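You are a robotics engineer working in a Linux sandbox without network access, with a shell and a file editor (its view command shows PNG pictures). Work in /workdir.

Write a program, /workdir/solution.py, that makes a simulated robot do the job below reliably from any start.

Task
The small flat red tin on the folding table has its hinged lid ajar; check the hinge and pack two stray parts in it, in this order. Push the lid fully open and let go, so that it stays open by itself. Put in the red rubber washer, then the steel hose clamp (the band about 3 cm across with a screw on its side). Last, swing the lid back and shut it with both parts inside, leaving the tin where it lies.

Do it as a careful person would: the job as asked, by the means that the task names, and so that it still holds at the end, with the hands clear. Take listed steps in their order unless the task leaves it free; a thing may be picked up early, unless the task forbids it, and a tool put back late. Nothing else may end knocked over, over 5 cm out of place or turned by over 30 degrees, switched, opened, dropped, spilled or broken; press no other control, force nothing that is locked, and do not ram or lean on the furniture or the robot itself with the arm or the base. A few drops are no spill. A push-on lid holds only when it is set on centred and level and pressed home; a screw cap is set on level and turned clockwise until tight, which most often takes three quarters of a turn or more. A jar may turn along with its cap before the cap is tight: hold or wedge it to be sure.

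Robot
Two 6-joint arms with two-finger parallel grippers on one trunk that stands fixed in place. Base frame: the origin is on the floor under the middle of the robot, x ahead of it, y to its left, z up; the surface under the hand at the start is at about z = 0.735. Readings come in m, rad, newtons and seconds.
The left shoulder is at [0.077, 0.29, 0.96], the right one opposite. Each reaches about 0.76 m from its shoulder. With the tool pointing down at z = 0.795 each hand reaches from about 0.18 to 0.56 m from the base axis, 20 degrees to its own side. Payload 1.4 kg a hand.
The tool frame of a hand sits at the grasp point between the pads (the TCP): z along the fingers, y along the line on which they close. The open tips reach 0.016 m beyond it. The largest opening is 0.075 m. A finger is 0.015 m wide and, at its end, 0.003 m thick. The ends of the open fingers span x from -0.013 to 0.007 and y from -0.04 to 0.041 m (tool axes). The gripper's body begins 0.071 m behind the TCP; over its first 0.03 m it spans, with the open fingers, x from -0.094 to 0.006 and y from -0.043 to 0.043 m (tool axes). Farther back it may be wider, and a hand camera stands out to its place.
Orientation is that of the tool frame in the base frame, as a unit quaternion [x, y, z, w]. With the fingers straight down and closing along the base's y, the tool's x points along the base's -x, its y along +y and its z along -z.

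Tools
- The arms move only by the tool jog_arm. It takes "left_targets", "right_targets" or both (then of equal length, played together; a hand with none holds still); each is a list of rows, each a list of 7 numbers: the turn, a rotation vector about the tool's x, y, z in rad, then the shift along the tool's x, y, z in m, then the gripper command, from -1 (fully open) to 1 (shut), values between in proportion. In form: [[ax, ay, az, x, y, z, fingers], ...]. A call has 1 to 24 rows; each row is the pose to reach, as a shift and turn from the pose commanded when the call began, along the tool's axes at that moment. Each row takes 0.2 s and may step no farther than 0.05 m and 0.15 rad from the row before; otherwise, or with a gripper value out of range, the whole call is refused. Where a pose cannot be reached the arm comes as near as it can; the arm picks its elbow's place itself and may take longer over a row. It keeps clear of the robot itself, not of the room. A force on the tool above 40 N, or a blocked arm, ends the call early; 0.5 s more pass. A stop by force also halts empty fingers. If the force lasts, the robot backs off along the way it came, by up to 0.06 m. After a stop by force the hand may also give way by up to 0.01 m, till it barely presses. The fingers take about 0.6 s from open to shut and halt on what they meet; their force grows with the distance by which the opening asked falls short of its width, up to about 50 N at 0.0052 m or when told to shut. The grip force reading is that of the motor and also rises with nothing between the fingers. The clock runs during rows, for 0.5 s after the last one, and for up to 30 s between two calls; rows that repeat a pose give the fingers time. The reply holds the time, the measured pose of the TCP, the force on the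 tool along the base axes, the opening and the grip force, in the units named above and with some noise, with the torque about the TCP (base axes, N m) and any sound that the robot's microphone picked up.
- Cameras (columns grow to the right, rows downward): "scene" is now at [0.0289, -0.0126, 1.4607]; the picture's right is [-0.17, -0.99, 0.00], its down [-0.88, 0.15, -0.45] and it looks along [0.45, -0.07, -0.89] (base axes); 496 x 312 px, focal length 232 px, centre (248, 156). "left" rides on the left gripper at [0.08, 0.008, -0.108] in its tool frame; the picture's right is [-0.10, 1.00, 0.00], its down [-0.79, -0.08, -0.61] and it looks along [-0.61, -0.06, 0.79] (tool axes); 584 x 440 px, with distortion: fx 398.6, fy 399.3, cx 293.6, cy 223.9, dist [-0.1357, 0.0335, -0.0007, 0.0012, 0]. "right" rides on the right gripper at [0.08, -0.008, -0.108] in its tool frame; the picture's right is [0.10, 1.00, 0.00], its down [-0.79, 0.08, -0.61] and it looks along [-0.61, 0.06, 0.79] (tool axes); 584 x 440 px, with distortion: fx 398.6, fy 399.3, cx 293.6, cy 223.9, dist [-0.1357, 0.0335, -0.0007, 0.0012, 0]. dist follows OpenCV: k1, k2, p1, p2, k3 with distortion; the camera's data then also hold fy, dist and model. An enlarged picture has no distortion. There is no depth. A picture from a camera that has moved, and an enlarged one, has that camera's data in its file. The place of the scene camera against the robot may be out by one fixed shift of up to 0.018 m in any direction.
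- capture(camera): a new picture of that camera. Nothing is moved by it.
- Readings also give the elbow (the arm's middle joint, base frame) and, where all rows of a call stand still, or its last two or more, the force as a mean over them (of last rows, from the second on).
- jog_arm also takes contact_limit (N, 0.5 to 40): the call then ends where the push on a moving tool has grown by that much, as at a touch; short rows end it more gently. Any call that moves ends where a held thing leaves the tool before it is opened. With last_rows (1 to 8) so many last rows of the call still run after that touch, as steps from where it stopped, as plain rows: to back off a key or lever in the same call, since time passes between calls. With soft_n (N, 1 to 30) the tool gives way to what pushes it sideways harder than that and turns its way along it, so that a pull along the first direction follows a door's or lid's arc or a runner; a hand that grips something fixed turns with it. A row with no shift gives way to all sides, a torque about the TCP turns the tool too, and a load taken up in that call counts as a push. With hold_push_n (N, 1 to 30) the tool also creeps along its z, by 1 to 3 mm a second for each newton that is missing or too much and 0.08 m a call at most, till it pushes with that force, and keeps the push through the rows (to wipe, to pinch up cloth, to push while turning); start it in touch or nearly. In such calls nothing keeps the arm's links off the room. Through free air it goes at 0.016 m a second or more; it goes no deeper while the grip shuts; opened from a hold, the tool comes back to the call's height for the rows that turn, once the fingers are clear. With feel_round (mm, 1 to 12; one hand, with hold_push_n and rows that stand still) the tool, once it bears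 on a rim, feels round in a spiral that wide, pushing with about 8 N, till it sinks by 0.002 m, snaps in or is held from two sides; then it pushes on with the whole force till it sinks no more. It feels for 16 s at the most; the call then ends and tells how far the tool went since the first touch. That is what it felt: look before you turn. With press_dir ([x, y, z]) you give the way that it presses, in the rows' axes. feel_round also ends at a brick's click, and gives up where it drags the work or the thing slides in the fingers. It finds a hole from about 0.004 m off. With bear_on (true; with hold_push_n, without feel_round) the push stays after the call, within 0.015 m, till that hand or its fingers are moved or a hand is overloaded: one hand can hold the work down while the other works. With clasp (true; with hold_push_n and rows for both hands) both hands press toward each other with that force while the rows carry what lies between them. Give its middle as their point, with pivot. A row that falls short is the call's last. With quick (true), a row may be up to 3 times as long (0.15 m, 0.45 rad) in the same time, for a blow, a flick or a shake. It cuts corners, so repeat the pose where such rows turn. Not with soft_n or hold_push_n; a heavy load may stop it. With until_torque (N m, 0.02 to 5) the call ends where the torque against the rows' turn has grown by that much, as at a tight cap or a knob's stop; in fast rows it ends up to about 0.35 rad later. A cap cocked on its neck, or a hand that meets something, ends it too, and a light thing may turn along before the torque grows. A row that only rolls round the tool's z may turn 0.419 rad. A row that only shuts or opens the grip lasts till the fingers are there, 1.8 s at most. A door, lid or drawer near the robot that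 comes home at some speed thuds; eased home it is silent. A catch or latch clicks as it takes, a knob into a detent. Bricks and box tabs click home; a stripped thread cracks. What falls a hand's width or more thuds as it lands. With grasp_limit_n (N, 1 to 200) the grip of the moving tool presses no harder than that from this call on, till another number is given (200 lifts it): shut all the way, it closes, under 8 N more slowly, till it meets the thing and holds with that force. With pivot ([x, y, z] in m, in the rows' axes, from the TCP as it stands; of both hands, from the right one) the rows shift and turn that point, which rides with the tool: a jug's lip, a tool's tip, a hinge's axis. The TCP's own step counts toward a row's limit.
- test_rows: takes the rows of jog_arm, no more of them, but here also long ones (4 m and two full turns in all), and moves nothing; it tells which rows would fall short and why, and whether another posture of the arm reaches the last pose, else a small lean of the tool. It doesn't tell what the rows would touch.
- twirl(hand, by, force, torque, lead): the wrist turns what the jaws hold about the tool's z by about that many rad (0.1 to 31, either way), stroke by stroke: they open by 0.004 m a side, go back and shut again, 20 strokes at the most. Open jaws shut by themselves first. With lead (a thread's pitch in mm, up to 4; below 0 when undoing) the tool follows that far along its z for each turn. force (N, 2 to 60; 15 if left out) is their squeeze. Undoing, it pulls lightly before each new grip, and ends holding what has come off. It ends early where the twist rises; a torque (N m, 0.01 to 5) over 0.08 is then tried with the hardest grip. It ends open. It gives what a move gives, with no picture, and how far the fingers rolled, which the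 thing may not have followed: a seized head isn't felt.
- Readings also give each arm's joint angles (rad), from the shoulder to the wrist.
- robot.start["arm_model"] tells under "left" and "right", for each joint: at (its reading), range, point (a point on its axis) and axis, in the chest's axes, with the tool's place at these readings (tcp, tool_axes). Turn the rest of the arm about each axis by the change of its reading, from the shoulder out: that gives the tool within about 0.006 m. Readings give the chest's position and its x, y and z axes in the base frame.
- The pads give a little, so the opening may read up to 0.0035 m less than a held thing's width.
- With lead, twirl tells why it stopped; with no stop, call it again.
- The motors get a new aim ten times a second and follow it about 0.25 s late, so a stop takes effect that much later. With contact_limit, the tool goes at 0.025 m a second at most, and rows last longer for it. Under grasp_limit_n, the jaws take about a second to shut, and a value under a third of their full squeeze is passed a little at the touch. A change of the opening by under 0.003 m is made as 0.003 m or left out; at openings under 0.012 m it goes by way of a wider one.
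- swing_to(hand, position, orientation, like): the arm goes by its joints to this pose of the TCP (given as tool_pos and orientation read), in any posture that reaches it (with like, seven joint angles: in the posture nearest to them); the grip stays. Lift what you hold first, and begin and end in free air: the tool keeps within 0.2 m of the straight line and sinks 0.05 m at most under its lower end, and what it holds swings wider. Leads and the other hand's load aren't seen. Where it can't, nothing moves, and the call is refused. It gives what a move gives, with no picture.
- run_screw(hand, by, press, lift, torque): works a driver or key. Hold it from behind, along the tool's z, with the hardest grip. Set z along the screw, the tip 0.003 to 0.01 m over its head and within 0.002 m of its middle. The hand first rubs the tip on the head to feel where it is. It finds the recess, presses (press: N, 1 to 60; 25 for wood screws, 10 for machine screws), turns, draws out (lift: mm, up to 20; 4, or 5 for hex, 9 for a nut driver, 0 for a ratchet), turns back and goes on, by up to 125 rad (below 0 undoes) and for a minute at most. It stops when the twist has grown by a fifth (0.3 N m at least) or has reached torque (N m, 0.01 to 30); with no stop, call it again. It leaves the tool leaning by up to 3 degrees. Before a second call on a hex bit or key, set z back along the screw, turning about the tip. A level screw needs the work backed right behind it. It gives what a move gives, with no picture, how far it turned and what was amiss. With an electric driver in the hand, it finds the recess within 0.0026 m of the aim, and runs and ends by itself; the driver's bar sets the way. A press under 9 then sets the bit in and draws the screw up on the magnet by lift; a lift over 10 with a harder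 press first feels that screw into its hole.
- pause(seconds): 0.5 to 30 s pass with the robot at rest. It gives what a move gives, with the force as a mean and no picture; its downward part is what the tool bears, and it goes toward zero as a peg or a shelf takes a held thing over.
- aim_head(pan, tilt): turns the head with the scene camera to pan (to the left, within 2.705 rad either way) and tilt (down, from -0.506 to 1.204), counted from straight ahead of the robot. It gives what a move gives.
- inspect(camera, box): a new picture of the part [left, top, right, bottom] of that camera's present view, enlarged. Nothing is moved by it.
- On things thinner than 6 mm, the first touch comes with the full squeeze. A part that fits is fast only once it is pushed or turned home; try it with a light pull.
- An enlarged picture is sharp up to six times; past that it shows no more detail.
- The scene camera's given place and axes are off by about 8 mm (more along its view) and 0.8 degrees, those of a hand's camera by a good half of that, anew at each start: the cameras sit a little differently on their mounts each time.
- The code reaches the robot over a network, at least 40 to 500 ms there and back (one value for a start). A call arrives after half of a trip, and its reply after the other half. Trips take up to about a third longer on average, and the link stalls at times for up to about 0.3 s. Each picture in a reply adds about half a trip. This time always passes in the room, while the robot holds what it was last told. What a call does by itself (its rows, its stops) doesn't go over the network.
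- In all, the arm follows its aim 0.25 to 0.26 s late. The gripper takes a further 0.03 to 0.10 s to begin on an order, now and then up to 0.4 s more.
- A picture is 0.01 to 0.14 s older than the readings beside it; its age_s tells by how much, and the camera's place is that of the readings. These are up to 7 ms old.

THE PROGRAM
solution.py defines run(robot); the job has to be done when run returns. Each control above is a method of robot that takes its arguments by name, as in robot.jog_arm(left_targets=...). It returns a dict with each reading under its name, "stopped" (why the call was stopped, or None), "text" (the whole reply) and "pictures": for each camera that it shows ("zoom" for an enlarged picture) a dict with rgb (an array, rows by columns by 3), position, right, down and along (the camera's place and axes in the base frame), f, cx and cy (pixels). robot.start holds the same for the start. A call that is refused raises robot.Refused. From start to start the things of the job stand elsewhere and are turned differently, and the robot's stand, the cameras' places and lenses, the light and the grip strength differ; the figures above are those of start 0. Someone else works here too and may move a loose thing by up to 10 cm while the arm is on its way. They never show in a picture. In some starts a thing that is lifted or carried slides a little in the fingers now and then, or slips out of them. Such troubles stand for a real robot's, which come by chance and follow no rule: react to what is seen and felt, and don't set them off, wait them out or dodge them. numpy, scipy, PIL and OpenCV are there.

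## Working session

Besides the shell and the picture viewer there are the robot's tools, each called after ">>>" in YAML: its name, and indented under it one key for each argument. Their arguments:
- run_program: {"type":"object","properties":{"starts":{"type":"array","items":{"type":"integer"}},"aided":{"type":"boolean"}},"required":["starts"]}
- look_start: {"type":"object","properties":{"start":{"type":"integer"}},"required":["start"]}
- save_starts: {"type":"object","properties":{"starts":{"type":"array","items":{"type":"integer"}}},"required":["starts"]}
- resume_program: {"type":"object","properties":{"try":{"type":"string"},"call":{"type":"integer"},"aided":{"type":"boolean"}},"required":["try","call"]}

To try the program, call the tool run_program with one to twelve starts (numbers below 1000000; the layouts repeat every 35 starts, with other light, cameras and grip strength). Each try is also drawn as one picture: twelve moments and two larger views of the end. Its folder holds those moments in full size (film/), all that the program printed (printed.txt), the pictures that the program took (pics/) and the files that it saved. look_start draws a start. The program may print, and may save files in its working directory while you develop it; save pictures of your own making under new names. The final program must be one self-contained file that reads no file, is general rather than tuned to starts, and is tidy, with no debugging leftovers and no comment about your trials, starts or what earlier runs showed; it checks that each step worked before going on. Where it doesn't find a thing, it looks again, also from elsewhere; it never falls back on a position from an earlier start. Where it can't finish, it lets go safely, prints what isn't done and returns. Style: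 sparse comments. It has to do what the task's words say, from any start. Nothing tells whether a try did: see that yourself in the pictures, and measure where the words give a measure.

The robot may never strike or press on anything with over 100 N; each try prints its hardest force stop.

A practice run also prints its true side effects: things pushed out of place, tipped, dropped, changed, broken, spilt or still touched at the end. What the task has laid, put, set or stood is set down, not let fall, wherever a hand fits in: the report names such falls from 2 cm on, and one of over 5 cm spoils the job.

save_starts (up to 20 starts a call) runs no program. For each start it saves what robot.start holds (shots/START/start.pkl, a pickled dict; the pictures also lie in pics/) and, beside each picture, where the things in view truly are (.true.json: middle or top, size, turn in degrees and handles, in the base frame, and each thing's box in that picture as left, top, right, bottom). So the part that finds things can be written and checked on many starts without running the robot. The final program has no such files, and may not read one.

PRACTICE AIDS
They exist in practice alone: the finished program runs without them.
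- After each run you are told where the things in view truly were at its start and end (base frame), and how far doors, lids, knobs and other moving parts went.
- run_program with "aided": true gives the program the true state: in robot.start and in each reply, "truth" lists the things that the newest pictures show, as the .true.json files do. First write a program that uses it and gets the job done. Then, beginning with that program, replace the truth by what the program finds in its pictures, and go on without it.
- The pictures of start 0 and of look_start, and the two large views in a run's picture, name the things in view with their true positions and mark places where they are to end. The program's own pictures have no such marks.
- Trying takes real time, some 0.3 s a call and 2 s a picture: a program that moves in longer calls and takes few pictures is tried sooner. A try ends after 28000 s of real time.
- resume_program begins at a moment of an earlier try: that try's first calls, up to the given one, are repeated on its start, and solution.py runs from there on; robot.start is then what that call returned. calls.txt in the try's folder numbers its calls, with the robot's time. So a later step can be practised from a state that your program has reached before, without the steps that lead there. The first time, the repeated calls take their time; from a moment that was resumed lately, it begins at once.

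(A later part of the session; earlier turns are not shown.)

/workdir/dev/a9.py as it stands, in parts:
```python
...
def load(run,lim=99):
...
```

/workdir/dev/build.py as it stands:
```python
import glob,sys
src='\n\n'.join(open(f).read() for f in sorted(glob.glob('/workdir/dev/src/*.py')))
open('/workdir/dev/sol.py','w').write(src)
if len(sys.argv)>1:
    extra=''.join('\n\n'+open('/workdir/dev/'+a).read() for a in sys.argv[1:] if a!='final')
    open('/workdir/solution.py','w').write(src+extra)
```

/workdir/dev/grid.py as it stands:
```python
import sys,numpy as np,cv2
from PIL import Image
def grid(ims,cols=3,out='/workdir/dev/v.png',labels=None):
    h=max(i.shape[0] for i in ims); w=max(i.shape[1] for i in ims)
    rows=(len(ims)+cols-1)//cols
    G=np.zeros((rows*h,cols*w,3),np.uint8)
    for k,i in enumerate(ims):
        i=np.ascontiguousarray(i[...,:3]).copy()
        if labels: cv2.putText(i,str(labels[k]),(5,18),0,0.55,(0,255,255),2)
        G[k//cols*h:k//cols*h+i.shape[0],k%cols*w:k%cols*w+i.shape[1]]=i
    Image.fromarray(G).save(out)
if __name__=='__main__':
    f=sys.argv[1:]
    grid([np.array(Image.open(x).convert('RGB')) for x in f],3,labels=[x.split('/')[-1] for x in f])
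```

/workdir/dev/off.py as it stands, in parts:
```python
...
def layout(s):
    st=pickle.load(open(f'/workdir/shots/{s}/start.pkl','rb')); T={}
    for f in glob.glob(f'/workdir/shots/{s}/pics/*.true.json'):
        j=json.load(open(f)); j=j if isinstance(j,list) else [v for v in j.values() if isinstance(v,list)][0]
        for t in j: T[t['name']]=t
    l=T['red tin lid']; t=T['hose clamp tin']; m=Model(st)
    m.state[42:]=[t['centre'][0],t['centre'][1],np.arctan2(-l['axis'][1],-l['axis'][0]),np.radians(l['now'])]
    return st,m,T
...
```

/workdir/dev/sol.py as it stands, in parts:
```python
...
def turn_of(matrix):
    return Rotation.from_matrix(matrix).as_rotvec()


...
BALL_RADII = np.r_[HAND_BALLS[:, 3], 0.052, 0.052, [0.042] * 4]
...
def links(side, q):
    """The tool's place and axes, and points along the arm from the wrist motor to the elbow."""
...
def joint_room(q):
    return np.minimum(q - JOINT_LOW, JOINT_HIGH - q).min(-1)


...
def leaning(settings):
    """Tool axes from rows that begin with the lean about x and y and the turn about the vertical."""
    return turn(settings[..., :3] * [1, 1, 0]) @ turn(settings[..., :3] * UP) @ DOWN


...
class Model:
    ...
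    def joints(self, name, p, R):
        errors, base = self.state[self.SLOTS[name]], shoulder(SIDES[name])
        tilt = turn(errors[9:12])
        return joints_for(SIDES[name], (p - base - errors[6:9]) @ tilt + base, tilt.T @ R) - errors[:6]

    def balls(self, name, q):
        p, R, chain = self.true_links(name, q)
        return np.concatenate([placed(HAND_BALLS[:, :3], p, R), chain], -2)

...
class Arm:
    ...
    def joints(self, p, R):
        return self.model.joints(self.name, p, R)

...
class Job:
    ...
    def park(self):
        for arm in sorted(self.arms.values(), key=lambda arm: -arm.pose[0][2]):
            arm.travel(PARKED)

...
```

```bash
cd /workdir; for s in 4 2 7; do echo == $s; grep -v '^   fit' runs/014_start$s/log.txt; done; tail -8 runs/014_start4/calls.txt | cut -c1-400
```

```text
== 4
start (0.3630 -0.0300 yaw -135.4 lid 44.7) n [ -50 -171    3] t0 h [ -99 -176    4] t0
lidplan 45->130 c1.6 P r [-7  0] lean52@ -43 x@  17 H l [-46 -33] lean47@-157 x@ -65
  grip left (0,) 0.0 37.0
  press left 3.5 [ 1.4 -0.3 -0.6] (0.3630 -0.0300 yaw -135.4 lid 44.7) n [ -50 -171    3] t0 h [ -99 -176    4] t0
  grip right (0,) 0.0 39.3
== 2
start (0.4250 -0.1340 yaw -5.1 lid 45.0) n [-62  87   3] t0 h [ 41 171   4] t0
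carry washer c0.3 left z [ 0.  0. -1.] y [-0.17  0.98  0.  ] [-0.17  0.98  0.  ] to [-90.  90.   0.]
  grip left (0.039,) 0.0391 0.1
  press left 1.2 [-1.   1.9  0.3] (0.4250 -0.1340 yaw -5.1 lid 45.0) n [-62  87   3] t0 h [ 41 171   4] t0
  grip left (0,) 0.019 14.5
  way c0.5 n8
  press left 0.6 [-2.7  2.3 -0.1] (0.4250 -0.1340 yaw -5.1 lid 45.0) n [-91  93   4] t6 h [ 41 171   4] t0
  grip left (0.033,) 0.033 0.2
aside (0.4250 -0.1340 yaw -5.1 lid 45.0) n [-91  93   3] t0 h [ 41 171   4] t0
lidplan 45->130 c2.1 P r [-21 137] lean28@ -85 x@-179 H l [-59 -16] lean61@ 147 x@  59
  grip left (0,) 0.0001 0.0
  press left 3.5 [ 0.3 -0.4  7.8] (0.4250 -0.1340 yaw -5.1 lid 45.0) n [-91  93   3] t0 h [ 41 171   4] t0
  grip right (0,) 0.0 39.9
opened (0.4210 -0.1040 yaw -22.4 lid 99.7) n [-99  36   3] t0 h [  3 150   4] t0
carry washer c0.4 left z [-0.15 -0.09 -0.98] y [ 0.5  -0.87  0.  ] [ 0.94 -0.34  0.  ] to [-18.   2.   1.]
  grip left (0.039,) 0.0391 0.0
  press left 1.2 [-0.1 -0.7 -0.6] (0.4210 -0.1040 yaw -22.4 lid 99.7) n [-99  36   3] t0 h [  3 150   4] t0
  grip left (0,) 0.0185 14.9
  way c0.5 n13
  press left 0.6 [-2.2  0.5  3.1] (0.4210 -0.1040 yaw -22.4 lid 99.7) n [-21  -1   7] t0 h [  3 150   4] t0
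  grip left (0.0323,) 0.0323 0.0
packed (0.4190 -0.1040 yaw -22.4 lid 99.7) n [-23   0   7] t0 h [  5 150   4] t0
carry hose clamp c0.3 left z [-0.03 -0.17 -0.98] y [ 0.98 -0.17  0.  ] [ 0.94 -0.34  0.  ] to [-18.   2.   1.]
  grip left (0.047,) 0.0475 0.0
  press left 1.2 [ 1.5 -2.3  4.8] (0.4190 -0.1040 yaw -22.4 lid 99.7) n [-23   0   7] t0 h [  5 150   4] t0
  grip left (0,) 0.023 14.2
  way c0.8 n42
  press left 0.6 [ 0.  -2.3 12.6] (0.4190 -0.1040 yaw -22.4 lid 99.7) n [-23   0   7] t0 h [-19   2  14] t1
  grip left (0.037,) 0.037 0.1
packed (0.4190 -0.1040 yaw -22.4 lid 99.7) n [-22   1   7] t0 h [-20   2  14] t0
lidplan 99->55 c1.0 P l [-11   0] lean48@ 102 x@-128 H r [-18 -33] lean20@-136 x@ 134
  grip right (0,) 0.0 40.0
  press right 3.5 [-1.  -0.4 -0.5] (0.4190 -0.1040 yaw -22.4 lid 99.7) n [-22   1   7] t0 h [-20   2  14] t0
  grip left (0,) 0.0 31.2
half (0.4200 -0.1030 yaw -22.4 lid 53.8) n [-22   0   7] t0 h [-20   1  14] t0
lidplan 53->0 c0.0 P l [0 0] lean32@-169 x@-144 H -
  grip left (0,) 0.0 31.5
  press left 4.0 [-2.7  3.1 -1.1] (0.4200 -0.1030 yaw -22.4 lid -0.0) n [-22   0   7] t1 h [-20   1  14] t0
shut (0.4200 -0.1030 yaw -22.4 lid 0.2) n [-23   0   7] t0 h [-21   2  14] t0
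== 7
start (0.3490 -0.0260 yaw -119.4 lid 44.7) n [-150   41    3] t0 h [-193   22    4] t0
lidplan 44->130 c1.6 P r [-3 21] lean52@ -50 x@  19 H l [-42 -32] lean51@-158 x@ -68
  grip left (0,) 0.0 44.6
  press left 3.5 [-0.8 -0.6  0. ] (0.3490 -0.0260 yaw -119.4 lid 44.7) n [-150   41    3] t0 h [-193   22    4] t0
  grip right (0,) 0.0 43.6
44 81.6 s jog_arm
45 86.2 s jog_arm
46 86.4 s capture
47 87.6 s jog_arm
48 88.6 s jog_arm
49 89.5 s jog_arm
50 90.5 s jog_arm
51 91.4 s jog_arm
```

View /workdir/runs/014_start4/film.png

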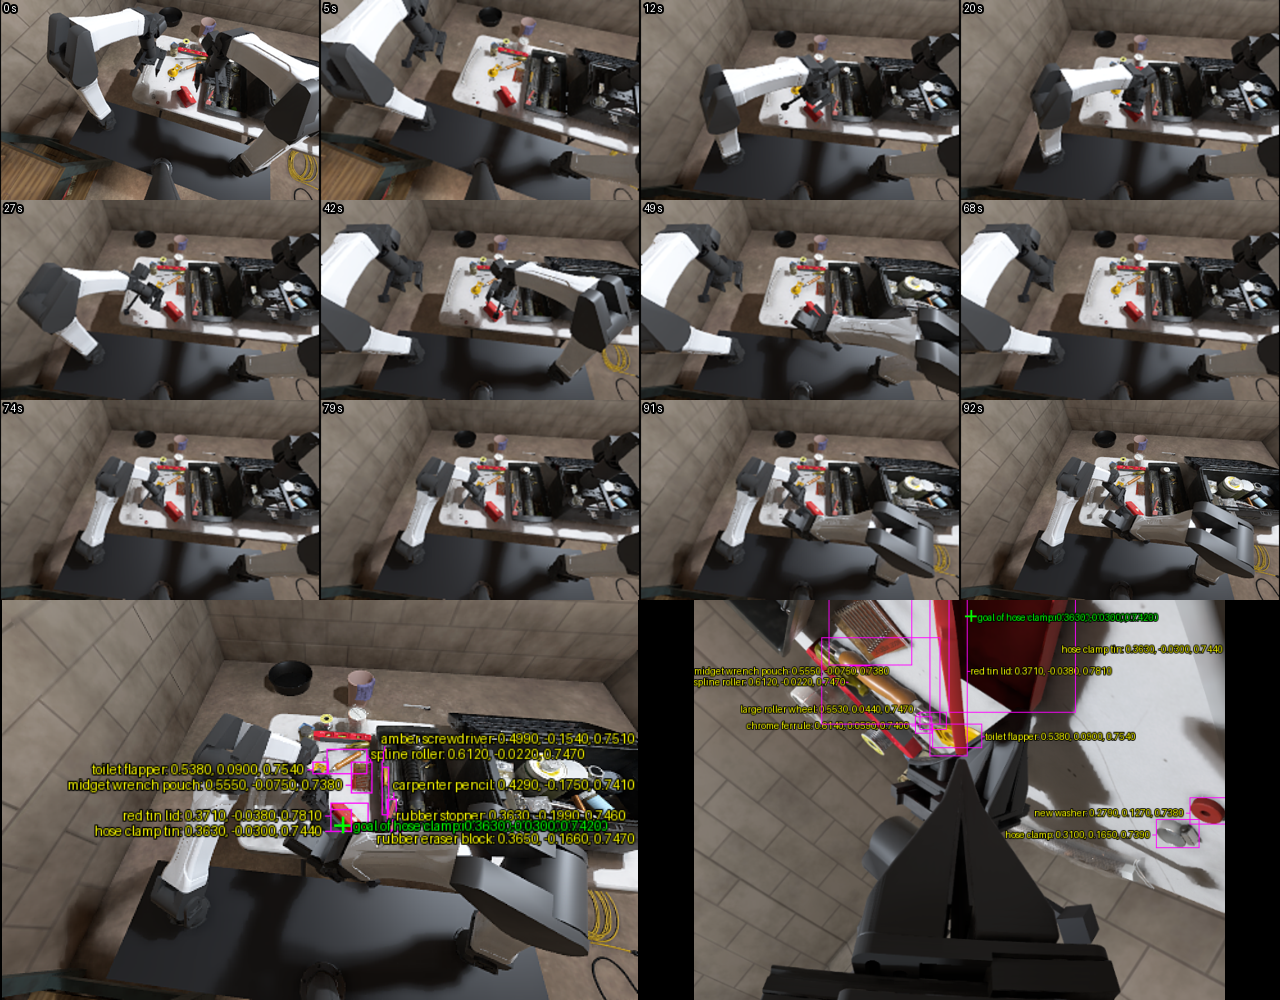

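```bash
cd /workdir; ls runs/014_start2/film runs/014_start2/pics | head -70; cat > dev/x_q.py <<'E'
def run(robot):
    r=robot
    print(r.start['text'][-900:] if 'text' in r.start else r.start.keys())
    print(r.start['right_joint angles'])
    for d in (0.02,0.04):
        print(r.test_rows(right_targets=[[0,0,0,0,0,d,1]])['text'][:600])
E
python dev/build.py x_q.py
```

```text
runs/014_start2/film:
00_0s.png
01_11s.png
02_32s.png
03_61s.png
04_78s.png
05_102s.png
06_124s.png
07_144s.png
08_170s.png
09_214s.png
10_258s.png
11_300s.png

runs/014_start2/pics:
000_left.json
000_left.png
000_right.json
000_right.png
000_scene.json
000_scene.png
005_scene.json
005_scene.png
006_zoom.json
006_zoom.png
007_zoom.json
007_zoom.png
009_left.json
009_left.png
012_left.json
012_left.png
015_left.json
015_left.png
017_left.json
017_left.png
020_left.json
020_left.png
024_right.json
024_right.png
026_right.json
026_right.png
029_right.json
029_right.png
031_right.json
031_right.png
034_right.json
034_right.png
036_zoom.json
036_zoom.png
037_zoom.json
037_zoom.png
038_zoom.json
038_zoom.png
039_zoom.json
039_zoom.png
040_zoom.json
040_zoom.png
046_left.json
046_left.png
047_zoom.json
047_zoom.png
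054_left.json
054_left.png
055_zoom.json
055_zoom.png
064_left.json
064_left.png
065_zoom.json
065_zoom.png
068_zoom.json
```

>>> resume_program:
  try: "014_start4"
  call: 48

```text
start 4: the program ran to its end; ended at 89 s after 2 calls; force stops 0; side effects: clamp tin is still touched; picture: runs/015_start4/film.png
truly, at the start (base frame, m): red tin lid middle [0.371, -0.038, 0.781], turned to 44.7 degrees (shut 0.0, open 130.0); new washer middle [0.279, 0.127, 0.738], turned 88.0 degrees; hose clamp tin middle [0.363, -0.03, 0.744], turned -136.0 degrees; hose clamp middle [0.31, 0.165, 0.739], turned -169.0 degrees; rubber eraser block middle [0.365, -0.166, 0.747], turned -10.0 degrees; rubber stopper middle [0.363, -0.199, 0.746], turned 0.0 degrees; square key middle [0.386, -0.184, 0.742], turned -101.0 degrees; dark nut middle [0.398, -0.183, 0.741], turned 0.0 degrees; flux brush middle [0.427, -0.145, 0.741], turned 3.0 degrees; brass slug middle [0.414, -0.185, 0.741], turned 0.0 degrees; steel coupler middle [0.402, -0.202, 0.744], turned 0.0 degrees; carpenter pencil middle [0.429, -0.175, 0.741], turned -18.0 degrees; rubber washer middle [0.43, -0.2, 0.74], turned 0.0 degrees; large socket middle [0.449, -0.201, 0.748], turned 0.0 degrees; flapper chain middle [0.465, 0.088, 0.738], turned -90.0 degrees; yellow pencil middle [0.512, -0.141, 0.744], turned -177.0 degrees
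truly, at the end (base frame, m): red tin lid middle [0.371, -0.038, 0.781], turned to 44.5 degrees (shut 0.0, open 130.0); new washer middle [0.279, 0.127, 0.738], turned 88.0 degrees; hose clamp tin middle [0.363, -0.03, 0.744], turned -136.0 degrees; hose clamp middle [0.31, 0.165, 0.739], turned -169.0 degrees; flapper chain middle [0.465, 0.088, 0.738], turned -90.0 degrees; toilet flapper middle [0.538, 0.09, 0.754], turned -23.0 degrees; large roller wheel middle [0.553, 0.044, 0.747], turned to 0.7 degrees (shut 0.0, open 360.0); rubber eraser block middle [0.365, -0.166, 0.747], turned -10.0 degrees; midget wrench pouch middle [0.555, -0.075, 0.738], turned -1.0 degrees; carpenter pencil middle [0.429, -0.175, 0.741], turned -18.0 degrees; rubber stopper middle [0.363, -0.199, 0.746], turned 0.0 degrees; chrome ferrule middle [0.614, 0.059, 0.74], turned -90.0 degrees; spline roller middle [0.612, -0.022, 0.747], turned -48.0 degrees; amber screwdriver middle [0.499, -0.154, 0.751], turned -179.0 degrees; half-inch wrench middle [0.558, -0.167, 0.741], turned 0.0 degrees; thin wrench middle [0.555, -0.179, 0.745], turned -4.0 degrees
truly, parts that move: red tin lid turns from 0 (shut) to 130 (open) degrees: 44.7 at the start, 44.5 to 44.7 on the way, 44.5 at the end; large roller wheel turns from 0 (shut) to 360 (open) degrees: 0.7 at the start, 0.7 to 0.7 on the way, 0.7 at the end
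on: [0.138, 0.909, -0.374, -0.12]
left_force: [-2.2, 1.4, 5.7]
left_torque: [-0.02, -0.06, 0.01]
left_grip_width: 0.0
left_gripper_force: 36.8
left_joint angles: [0.389, 1.037, 0.0, 1.388, 0.791, 0.764, 0.056]
left_elbow: [0.289, 0.206, 1.0941]
right_tool_pos: [0.2809, -0.0125, 0.8518]
right_orientation: [-0.306, 0.851, -0.121, 0.41]
right_force: [-1.3, -2.8, 1.0]
right_torque: [-0.03, 0.04, 0.01]
right_grip_width: 0.0
right_gripper_force: 39.4
right_joint angles: [1.216, 0.309, 0.0, 2.19, 0.188, 2.356, 0.333]
right_elbow: [0.0951, -0.206, 1.2121]
right hand out of reach, approached as far as the arm can: row 1 (row 1: the arm would meet the robot's body; short by 0.012 m and 0.017 rad)
right joints allow a turn about the tool's z of: [0.0, -1.396]
chest position: [0.0001, -0.0002, 0.96]
chest axes: [[1.0, 0.0, 0.0001], [0.0, 1.0, 0.0], [-0.0001, 0.0, 1.0]]
head pan, tilt: [0.099, 1.052]
[1.216, 0.309, 0.0, 2.19, 0.188, 2.356, 0.333]
right hand would fall short: row 1 (row 1: the arm would meet the robot's body; short by 0.02 m and 0.0 rad; no clear posture reaches the last pose from here; it does with the tool turned by [-0.157, 0.035, -0.209] rad about the base axes)
right hand would fall short: row 1 (row 1: the arm would meet the robot's body; short by 0.04 m and 0.0 rad; another posture of the arm reaches the last pose)
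```

```bash
cd /workdir/dev; cat > c2.py <<'E'
from off import *
st,m,T=layout(4)
ql=np.array([0.389,1.037,1.388,0.791,0.764,0.056]); qr=np.array([1.216,0.309,2.19,0.188,2.356,0.333])
a,b=m.balls('left',ql),m.balls('right',qr)
g=cdist(a,b)-BALL_RADII[:,None]-BALL_RADII; print(g.min(),np.unravel_index(g.argmin(),g.shape)); print(np.c_[b,BALL_RADII][8:])
o=pickle.load(open('coll.pkl','rb')); print(type(o),len(o)); print(str(o[0])[:400])
E
python c2.py; grep -l "robot's body" /workdir/runs/*/printed.txt; grep -n "coll.pkl" *.py | head
```

```text
0.09826206352464564 (np.int64(16), np.int64(10))
[[ 0.237  0.028  0.915  0.026]
 [ 0.27   0.015  0.955  0.026]
 [ 0.253  0.048  0.935  0.026]
 [ 0.222  0.01   0.945  0.034]
 [ 0.199  0.009  0.964  0.034]
 [ 0.174  0.007  0.985  0.036]
 [ 0.166 -0.022  0.942  0.016]
 [ 0.156 -0.047  0.909  0.016]
 [ 0.148 -0.072  0.872  0.025]
 [ 0.186  0.041  1.002  0.052]
 [ 0.163 -0.023  1.051  0.052]
 [ 0.146 -0.069  1.091  0.042]
 [ 0.129 -0.115  1.131  0.042]
 [ 0.112 -0.16   1.171  0.042]
 [ 0.095 -0.206  1.211  0.042]]
<class 'tuple'> 2
[(array([0.705, 0.839, 1.07 , 1.173, 1.473, 0.099]), array([0.408, 0.38 , 1.925, 0.337, 1.037, 1.121]), np.float64(0.03000000000000002)), (array([ 0.723,  0.826,  1.055,  1.235,  1.481, -1.141]), array([0.408, 0.38 , 1.925, 0.337, 1.037, 1.121]), np.float64(0.04800000000000001)), (array([ 0.906,  0.483,  1.777,  0.668,  1.84 , -0.41 ]), array([0.408, 0.38 , 1.925, 0.337, 1.037, 1.121]), np.float64
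/workdir/runs/015_start4/printed.txt
a6.py:4:out,start,last=pickle.load(open('runs/009_start1/coll.pkl','rb'))
a6.py:18:pickle.dump((D,F),open('dev/coll.pkl','wb'))
a7.py:3:D,F=pickle.load(open('dev/coll.pkl','rb'))
c2.py:6:o=pickle.load(open('coll.pkl','rb')); print(type(o),len(o)); print(str(o[0])[:400])
t1.py:3:DD=pickle.load(open('dev/coll.pkl','rb'))[0]
```

```bash
cd /workdir; python - <<'E'
import sys; sys.path.insert(0,'dev')
from grid import *
import glob
f=['runs/014_start2/film/05_102s.png','runs/014_start2/film/06_124s.png']+sorted(glob.glob('runs/014_start2/pics/07*_[lr]*.png'))[:2]
print(f)
grid([np.array(Image.open(x).convert('RGB')) for x in f],2)
E
```

```text
['runs/014_start2/film/05_102s.png', 'runs/014_start2/film/06_124s.png', 'runs/014_start2/pics/074_left.png']
```

View /workdir/dev/v.png

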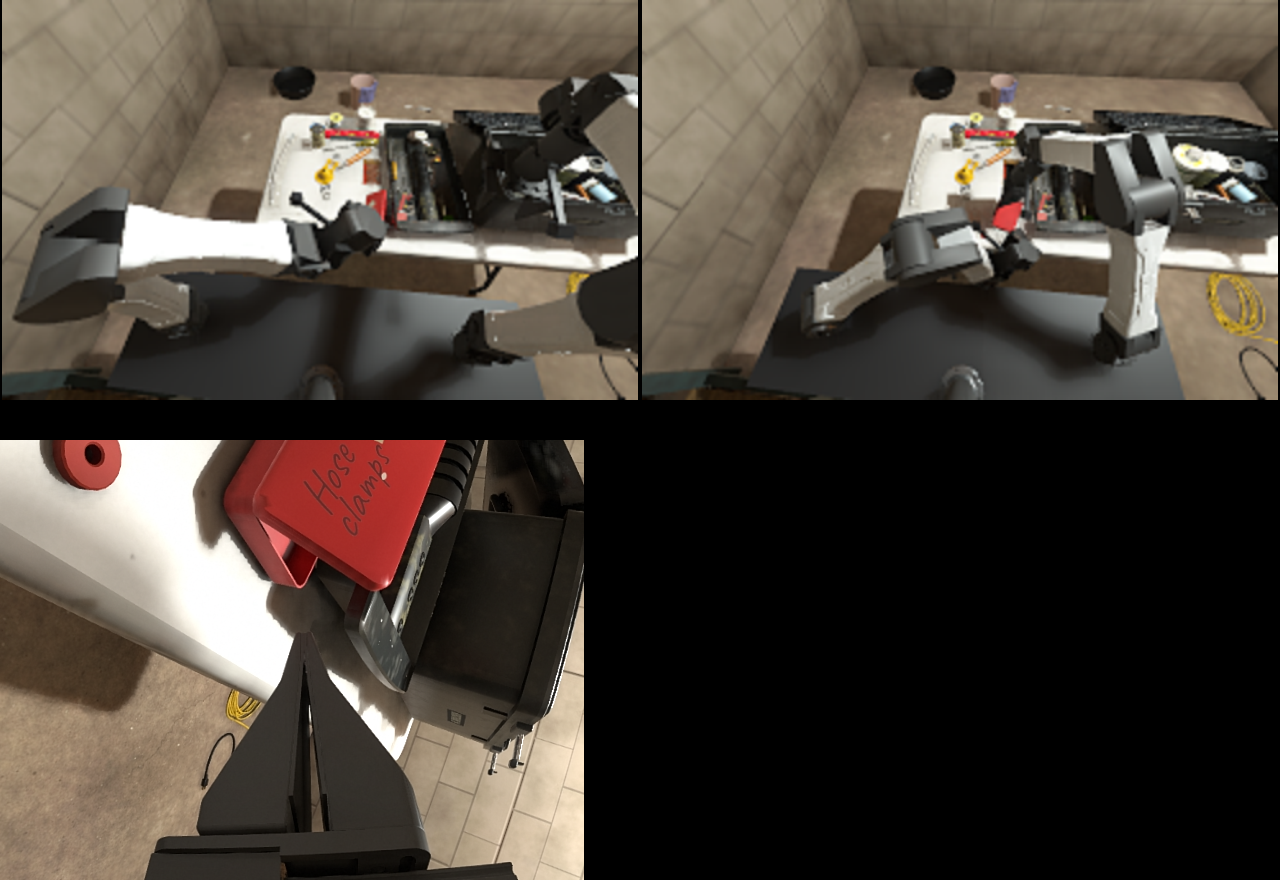

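```bash
cd /workdir; cat > dev/x_q.py <<'E'
import pickle
def run(robot):
    J=Job(robot); J.park(); rng=np.random.default_rng(0); out=[]
    for name,arm in J.arms.items():
        rows=rng.uniform([-1,-1,-7,0.28,-0.2,0.745],[1,1,7,0.5,0.2,0.82],(60000,6)); R=leaning(rows)
        q=arm.joints(rows[:,3:],R); ok=(joint_room(q)>0.03)&(-R[:,2,2]>0.45); q=q[ok]
        b=J.model.balls(name,q); d=np.hypot(np.maximum(b[...,0]-0.14,0),np.maximum(b[...,2]-0.893,0))-BALL_RADII
        g=d.min(1); q=q[(g<0.05)&(g>-0.02)][:220]
        for x in q:
            up=x+0.5*np.array([0,-1,0,0,0,0]); path=np.vstack([np.linspace(arm.q,up,7)[1:],np.linspace(up,x,7)[1:]])
            p0,R0,_=links(arm.side,arm.command); p,R,_=links(arm.side,path)
            t=robot.test_rows(**{name+'_targets':np.c_[turn_of(R0.T@R),(p-p0)@R0,-np.ones(len(p))].tolist()})['text']
            out.append((name,x,t))
    pickle.dump(out,open('body.pkl','wb'))
E
python dev/build.py x_q.py
```

```text
(no output)
```

>>> run_program:
  starts: [4]
  aided: true

```text
start 4: the program ran to its end; ended at 110 s after 442 calls; force stops 0; side effects: none; picture: runs/016_start4/film.png
truly, at the start (base frame, m): red tin lid middle [0.371, -0.038, 0.781], turned to 44.7 degrees (shut 0.0, open 130.0); new washer middle [0.279, 0.127, 0.738], turned 88.0 degrees; hose clamp tin middle [0.363, -0.03, 0.744], turned -136.0 degrees; hose clamp middle [0.31, 0.165, 0.739], turned -169.0 degrees; rubber eraser block middle [0.365, -0.166, 0.747], turned -10.0 degrees; rubber stopper middle [0.363, -0.199, 0.746], turned 0.0 degrees; square key middle [0.386, -0.184, 0.742], turned -101.0 degrees; dark nut middle [0.398, -0.183, 0.741], turned 0.0 degrees; flux brush middle [0.427, -0.145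, 0.741], turned 3.0 degrees; brass slug middle [0.414, -0.185, 0.741], turned 0.0 degrees; steel coupler middle [0.402, -0.202, 0.744], turned 0.0 degrees; carpenter pencil middle [0.429, -0.175, 0.741], turned -18.0 degrees; rubber washer middle [0.43, -0.2, 0.74], turned 0.0 degrees; large socket middle [0.449, -0.201, 0.748], turned 0.0 degrees; flapper chain middle [0.465, 0.088, 0.738], turned -90.0 degrees; yellow pencil middle [0.512, -0.141, 0.744], turned -177.0 degrees
truly, at the end (base frame, m): red tin lid middle [0.371, -0.038, 0.781], turned to 44.7 degrees (shut 0.0, open 130.0); hose clamp tin middle [0.363, -0.03, 0.744], turned -136.0 degrees; hose clamp middle [0.31, 0.165, 0.739], turned -169.0 degrees; left tool box latch middle [0.307, -0.485, 0.924], turned to 84.0 degrees (shut 0.0, open 100.0); screw packet middle [0.419, -0.454, 0.825], turned 4.0 degrees; parts dish middle [0.422, -0.465, 0.83], turned 1.0 degrees; cotter pin middle [0.439, -0.48, 0.822], turned 13.0 degrees; green cap middle [0.374, -0.319, 0.744], turned 0.0 degrees; bagged brass nuts middle [0.428, -0.522, 0.825], turned 1.0 degrees; pocket screwdriver middle [0.433, -0.307, 0.744], turned -4.0 degrees; rubber stopper middle [0.363, -0.199, 0.746], turned 0.0 degrees; steel spacer middle [0.447, -0.325, 0.741], turned 0.0 degrees; steel ferrule middle [0.445, -0.296, 0.742], turned 0.0 degrees; steel coupler middle [0.402, -0.202, 0.744], turned 0.0 degrees; putty tub lid middle [0.538, -0.471, 0.841], turned 0.0 degrees; rubber eraser block middle [0.365, -0.166, 0.747], turned -10.0 degrees
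truly, parts that move: red tin lid turns from 0 (shut) to 130 (open) degrees: 44.7 at the start, 44.7 to 44.7 on the way, 44.7 at the end; large roller wheel turns from 0 (shut) to 360 (open) degrees: 0.7 at the start, 0.7 to 0.7 on the way, 0.7 at the end; left tool box latch turns from 0 (shut) to 100 (open) degrees: 84 at the start, 84 to 84 on the way, 84 at the end
```

```bash
cd /workdir/dev; cat > c3.py <<'E'
from off import *
st,m,T=layout(4)
o=pickle.load(open('../runs/016_start4/body.pkl','rb'))
bad=np.array(['short' in t for n,q,t in o]); print(len(o),bad.sum(),set(t[:70] for n,q,t in o if 'body' not in t))
B=np.array([m.balls(n,q) for n,q,t in o])
for X,Z in [(0.14,0.893),(0.15,0.893),(0.13,0.893),(0.16,0.88),(0.14,0.87),(0.14,0.91),(0.12,0.91)]:
    d=np.hypot(np.maximum(B[...,0]-X,0),np.maximum(B[...,2]-Z,0))-BALL_RADII; g=d.min(1)
    print(X,Z,'bad top',np.sort(g[bad])[-6:],d.argmin(1)[bad][np.argsort(g[bad])[-6:]],'good low',np.sort(g[~bad])[:3], (g[~bad]<g[bad].max()).sum())
for q,n in [(np.array([1.216,0.309,2.19,0.188,2.356,0.333]),'right')]:
    b=m.balls(n,q); print((np.hypot(np.maximum(b[...,0]-0.14,0),np.maximum(b[...,2]-0.893,0))-BALL_RADII).min())
E
python c3.py
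```

```text
440 122 {"left hand would fall short: row 9 (row 9: the arm can't take that pose", "left hand would fall short: row 10 (row 10: the arm can't take that po", "right hand would fall short: row 6 (row 6: the arm can't take that pos", 'right hand would fall short: row 9, 10, 11, 12 (row 9: joint 6 at its ', 'every row is in reach', 'left hand would fall short: row 6, 7, 8, 9, 10, 11, 12 (row 6: joint 6', 'right hand would fall short: row 7, 8, 9, 10, 11, 12 (row 7: joint 6 a', 'left hand would fall short: row 10, 11, 12 (row 10: joint 4 at its end', 'right hand would fall short: row 6 (row 6: joint 4 at its end (1 is at', 'left hand would fall short: row 7, 8, 9, 10, 11, 12 (row 7: joint 4 at', 'right hand would fall short: row 8, 9, 10, 11, 12 (row 8: joint 6 at i', 'right hand would fall short: row 8, 9, 10, 11, 12 (row 8: the arm woul', 'right hand would fall short: row 10, 11, 12 (row 10: joint 6 at its en', 'right hand would fall short: row 8, 9, 10, 11, 12 (row 8: joint 4 at i', 'right hand would fall short: row 11, 12 (row 11: joint 6 at its end (1'}
0.14 0.893 bad top [0.036 0.04  0.042 0.042 0.043 0.043] [20  9 18 10  9 13] good low [-0.016 -0.012 -0.008] 252
0.15 0.893 bad top [0.029 0.03  0.032 0.032 0.033 0.033] [20  9 10 18  9 13] good low [-0.025 -0.022 -0.016] 250
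0.13 0.893 bad top [0.044 0.05  0.051 0.052 0.053 0.053] [ 9  9 18 10  9 13] good low [-0.006 -0.002  0.   ] 256
0.16 0.88 bad top [0.02  0.022 0.023 0.023 0.025 0.025] [ 9 10  9 13 10 18] good low [-0.025 -0.025 -0.02 ] 245
0.14 0.87 bad top [0.04  0.042 0.043 0.043 0.045 0.047] [ 9 10  9 13 10 18] good low [-0.013 -0.009 -0.001] 253
0.14 0.91 bad top [0.034 0.035 0.036 0.038 0.042 0.043] [ 9 17 18 17 10 13] good low [-0.017 -0.016 -0.016] 271
0.12 0.91 bad top [0.053 0.054 0.056 0.056 0.062 0.063] [17  9 18 17 10 13] good low [-0.002  0.004  0.004] 271
-0.017062463241554894
```

```bash
cd /workdir/dev; cat >> c3.py <<'E'
print('---')
clean=np.array([('short' not in t) or ('body' in t and 'joint' not in t.split(';')[0] and 'row 12' in t or 'body' in t and ', 12 (' in t and 'joint' not in t.split(';')[0]) for n,q,t in o])
d=np.hypot(np.maximum(B[...,0]-0.14,0),np.maximum(B[...,2]-0.893,0))-BALL_RADII; g=d.min(1)
b=clean&bad; print(clean.sum(),b.sum())
for i in np.flatnonzero(b)[np.argsort(-g[b])][:12]: print(o[i][0],round(g[i],3),d[i].argmin(),B[i,d[i].argmin()],o[i][1],o[i][2][22:110])
print(np.sort(g[~bad])[:30])
E
python c3.py | sed -n '/---/,$p'
```

```text
---
425 107
left 0.034 9 [0.2   0.067 0.843] [ 0.914  0.301  2.434  0.16   1.576 -1.579] hort: row 12 (row 12: the arm would meet the robot's body; short by 0.007 m and 0.017 ra
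left 0.028 9 [0.194 0.137 0.84 ] [ 0.88   0.282  2.462  0.424  1.834 -1.818] hort: row 12 (row 12: the arm would meet the robot's body; short by 0.01 m and 0.035 rad
left 0.028 9 [0.194 0.096 0.836] [ 0.939  0.235  2.546  0.137  1.784 -1.511] hort: row 12 (row 12: the arm would meet the robot's body; short by 0.027 m and 0.087 ra
left 0.024 9 [0.19  0.025 0.853] [ 1.106  0.381  2.215  0.389  1.834 -1.527] hort: row 11, 12 (row 11: the arm would meet the robot's body; short by 0.005 m and 0.01
left 0.016 17 [ 0.186 -0.179  0.943] [ 1.313  0.862  1.476  0.556  2.029 -1.389] hort: row 11, 12 (row 11: the arm would meet the robot's body; short by 0.013 m and 0.01
left 0.015 16 [0.18  0.029 0.822] [0.927 0.802 1.703 1.171 2.296 1.44 ] hort: row 12 (row 12: the arm would meet the robot's body; short by 0.018 m and 0.052 ra
left 0.014 16 [ 0.179 -0.171  0.776] [1.238 0.931 1.464 0.371 2.47  1.297] hort: row 12 (row 12: the arm would meet the robot's body; short by 0.015 m and 0.035 ra
left 0.013 16 [0.178 0.121 0.815] [ 0.405  0.557  2.761 -0.889  1.302  0.976] hort: row 12 (row 12: the arm would meet the robot's body; short by 0.008 m and 0.017 ra
left 0.012 16 [ 0.177 -0.123  0.779] [1.152 1.046 1.26  1.186 2.283 1.819] hort: row 11, 12 (row 11: the arm would meet the robot's body; short by 0.026 m and 0.05
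left 0.012 16 [ 0.177 -0.01   0.809] [ 1.247  0.619  2.003 -0.166  2.389  0.262] hort: row 12 (row 12: the arm would meet the robot's body; short by 0.017 m and 0.035 ra
left 0.011 16 [0.176 0.219 0.838] [-0.023  0.549  2.703 -0.556  0.748  0.573] hort: row 12 (row 12: the arm would meet the robot's body; short by 0.011 m and 0.035 ra
right 0.01 16 [0.175 0.203 0.782] [1.262 1.213 0.851 0.98  2.474 1.435] short: row 11, 12 (row 11: the arm would meet the robot's body; short by 0.009 m and 0.0
[-0.016 -0.012 -0.008 -0.006 -0.006 -0.005 -0.003 -0.003 -0.001 -0.    -0.     0.     0.001  0.001  0.004  0.004  0.005  0.006  0.007  0.007  0.008  0.008  0.008  0.009  0.009  0.009  0.01   0.01
  0.01   0.011]
```

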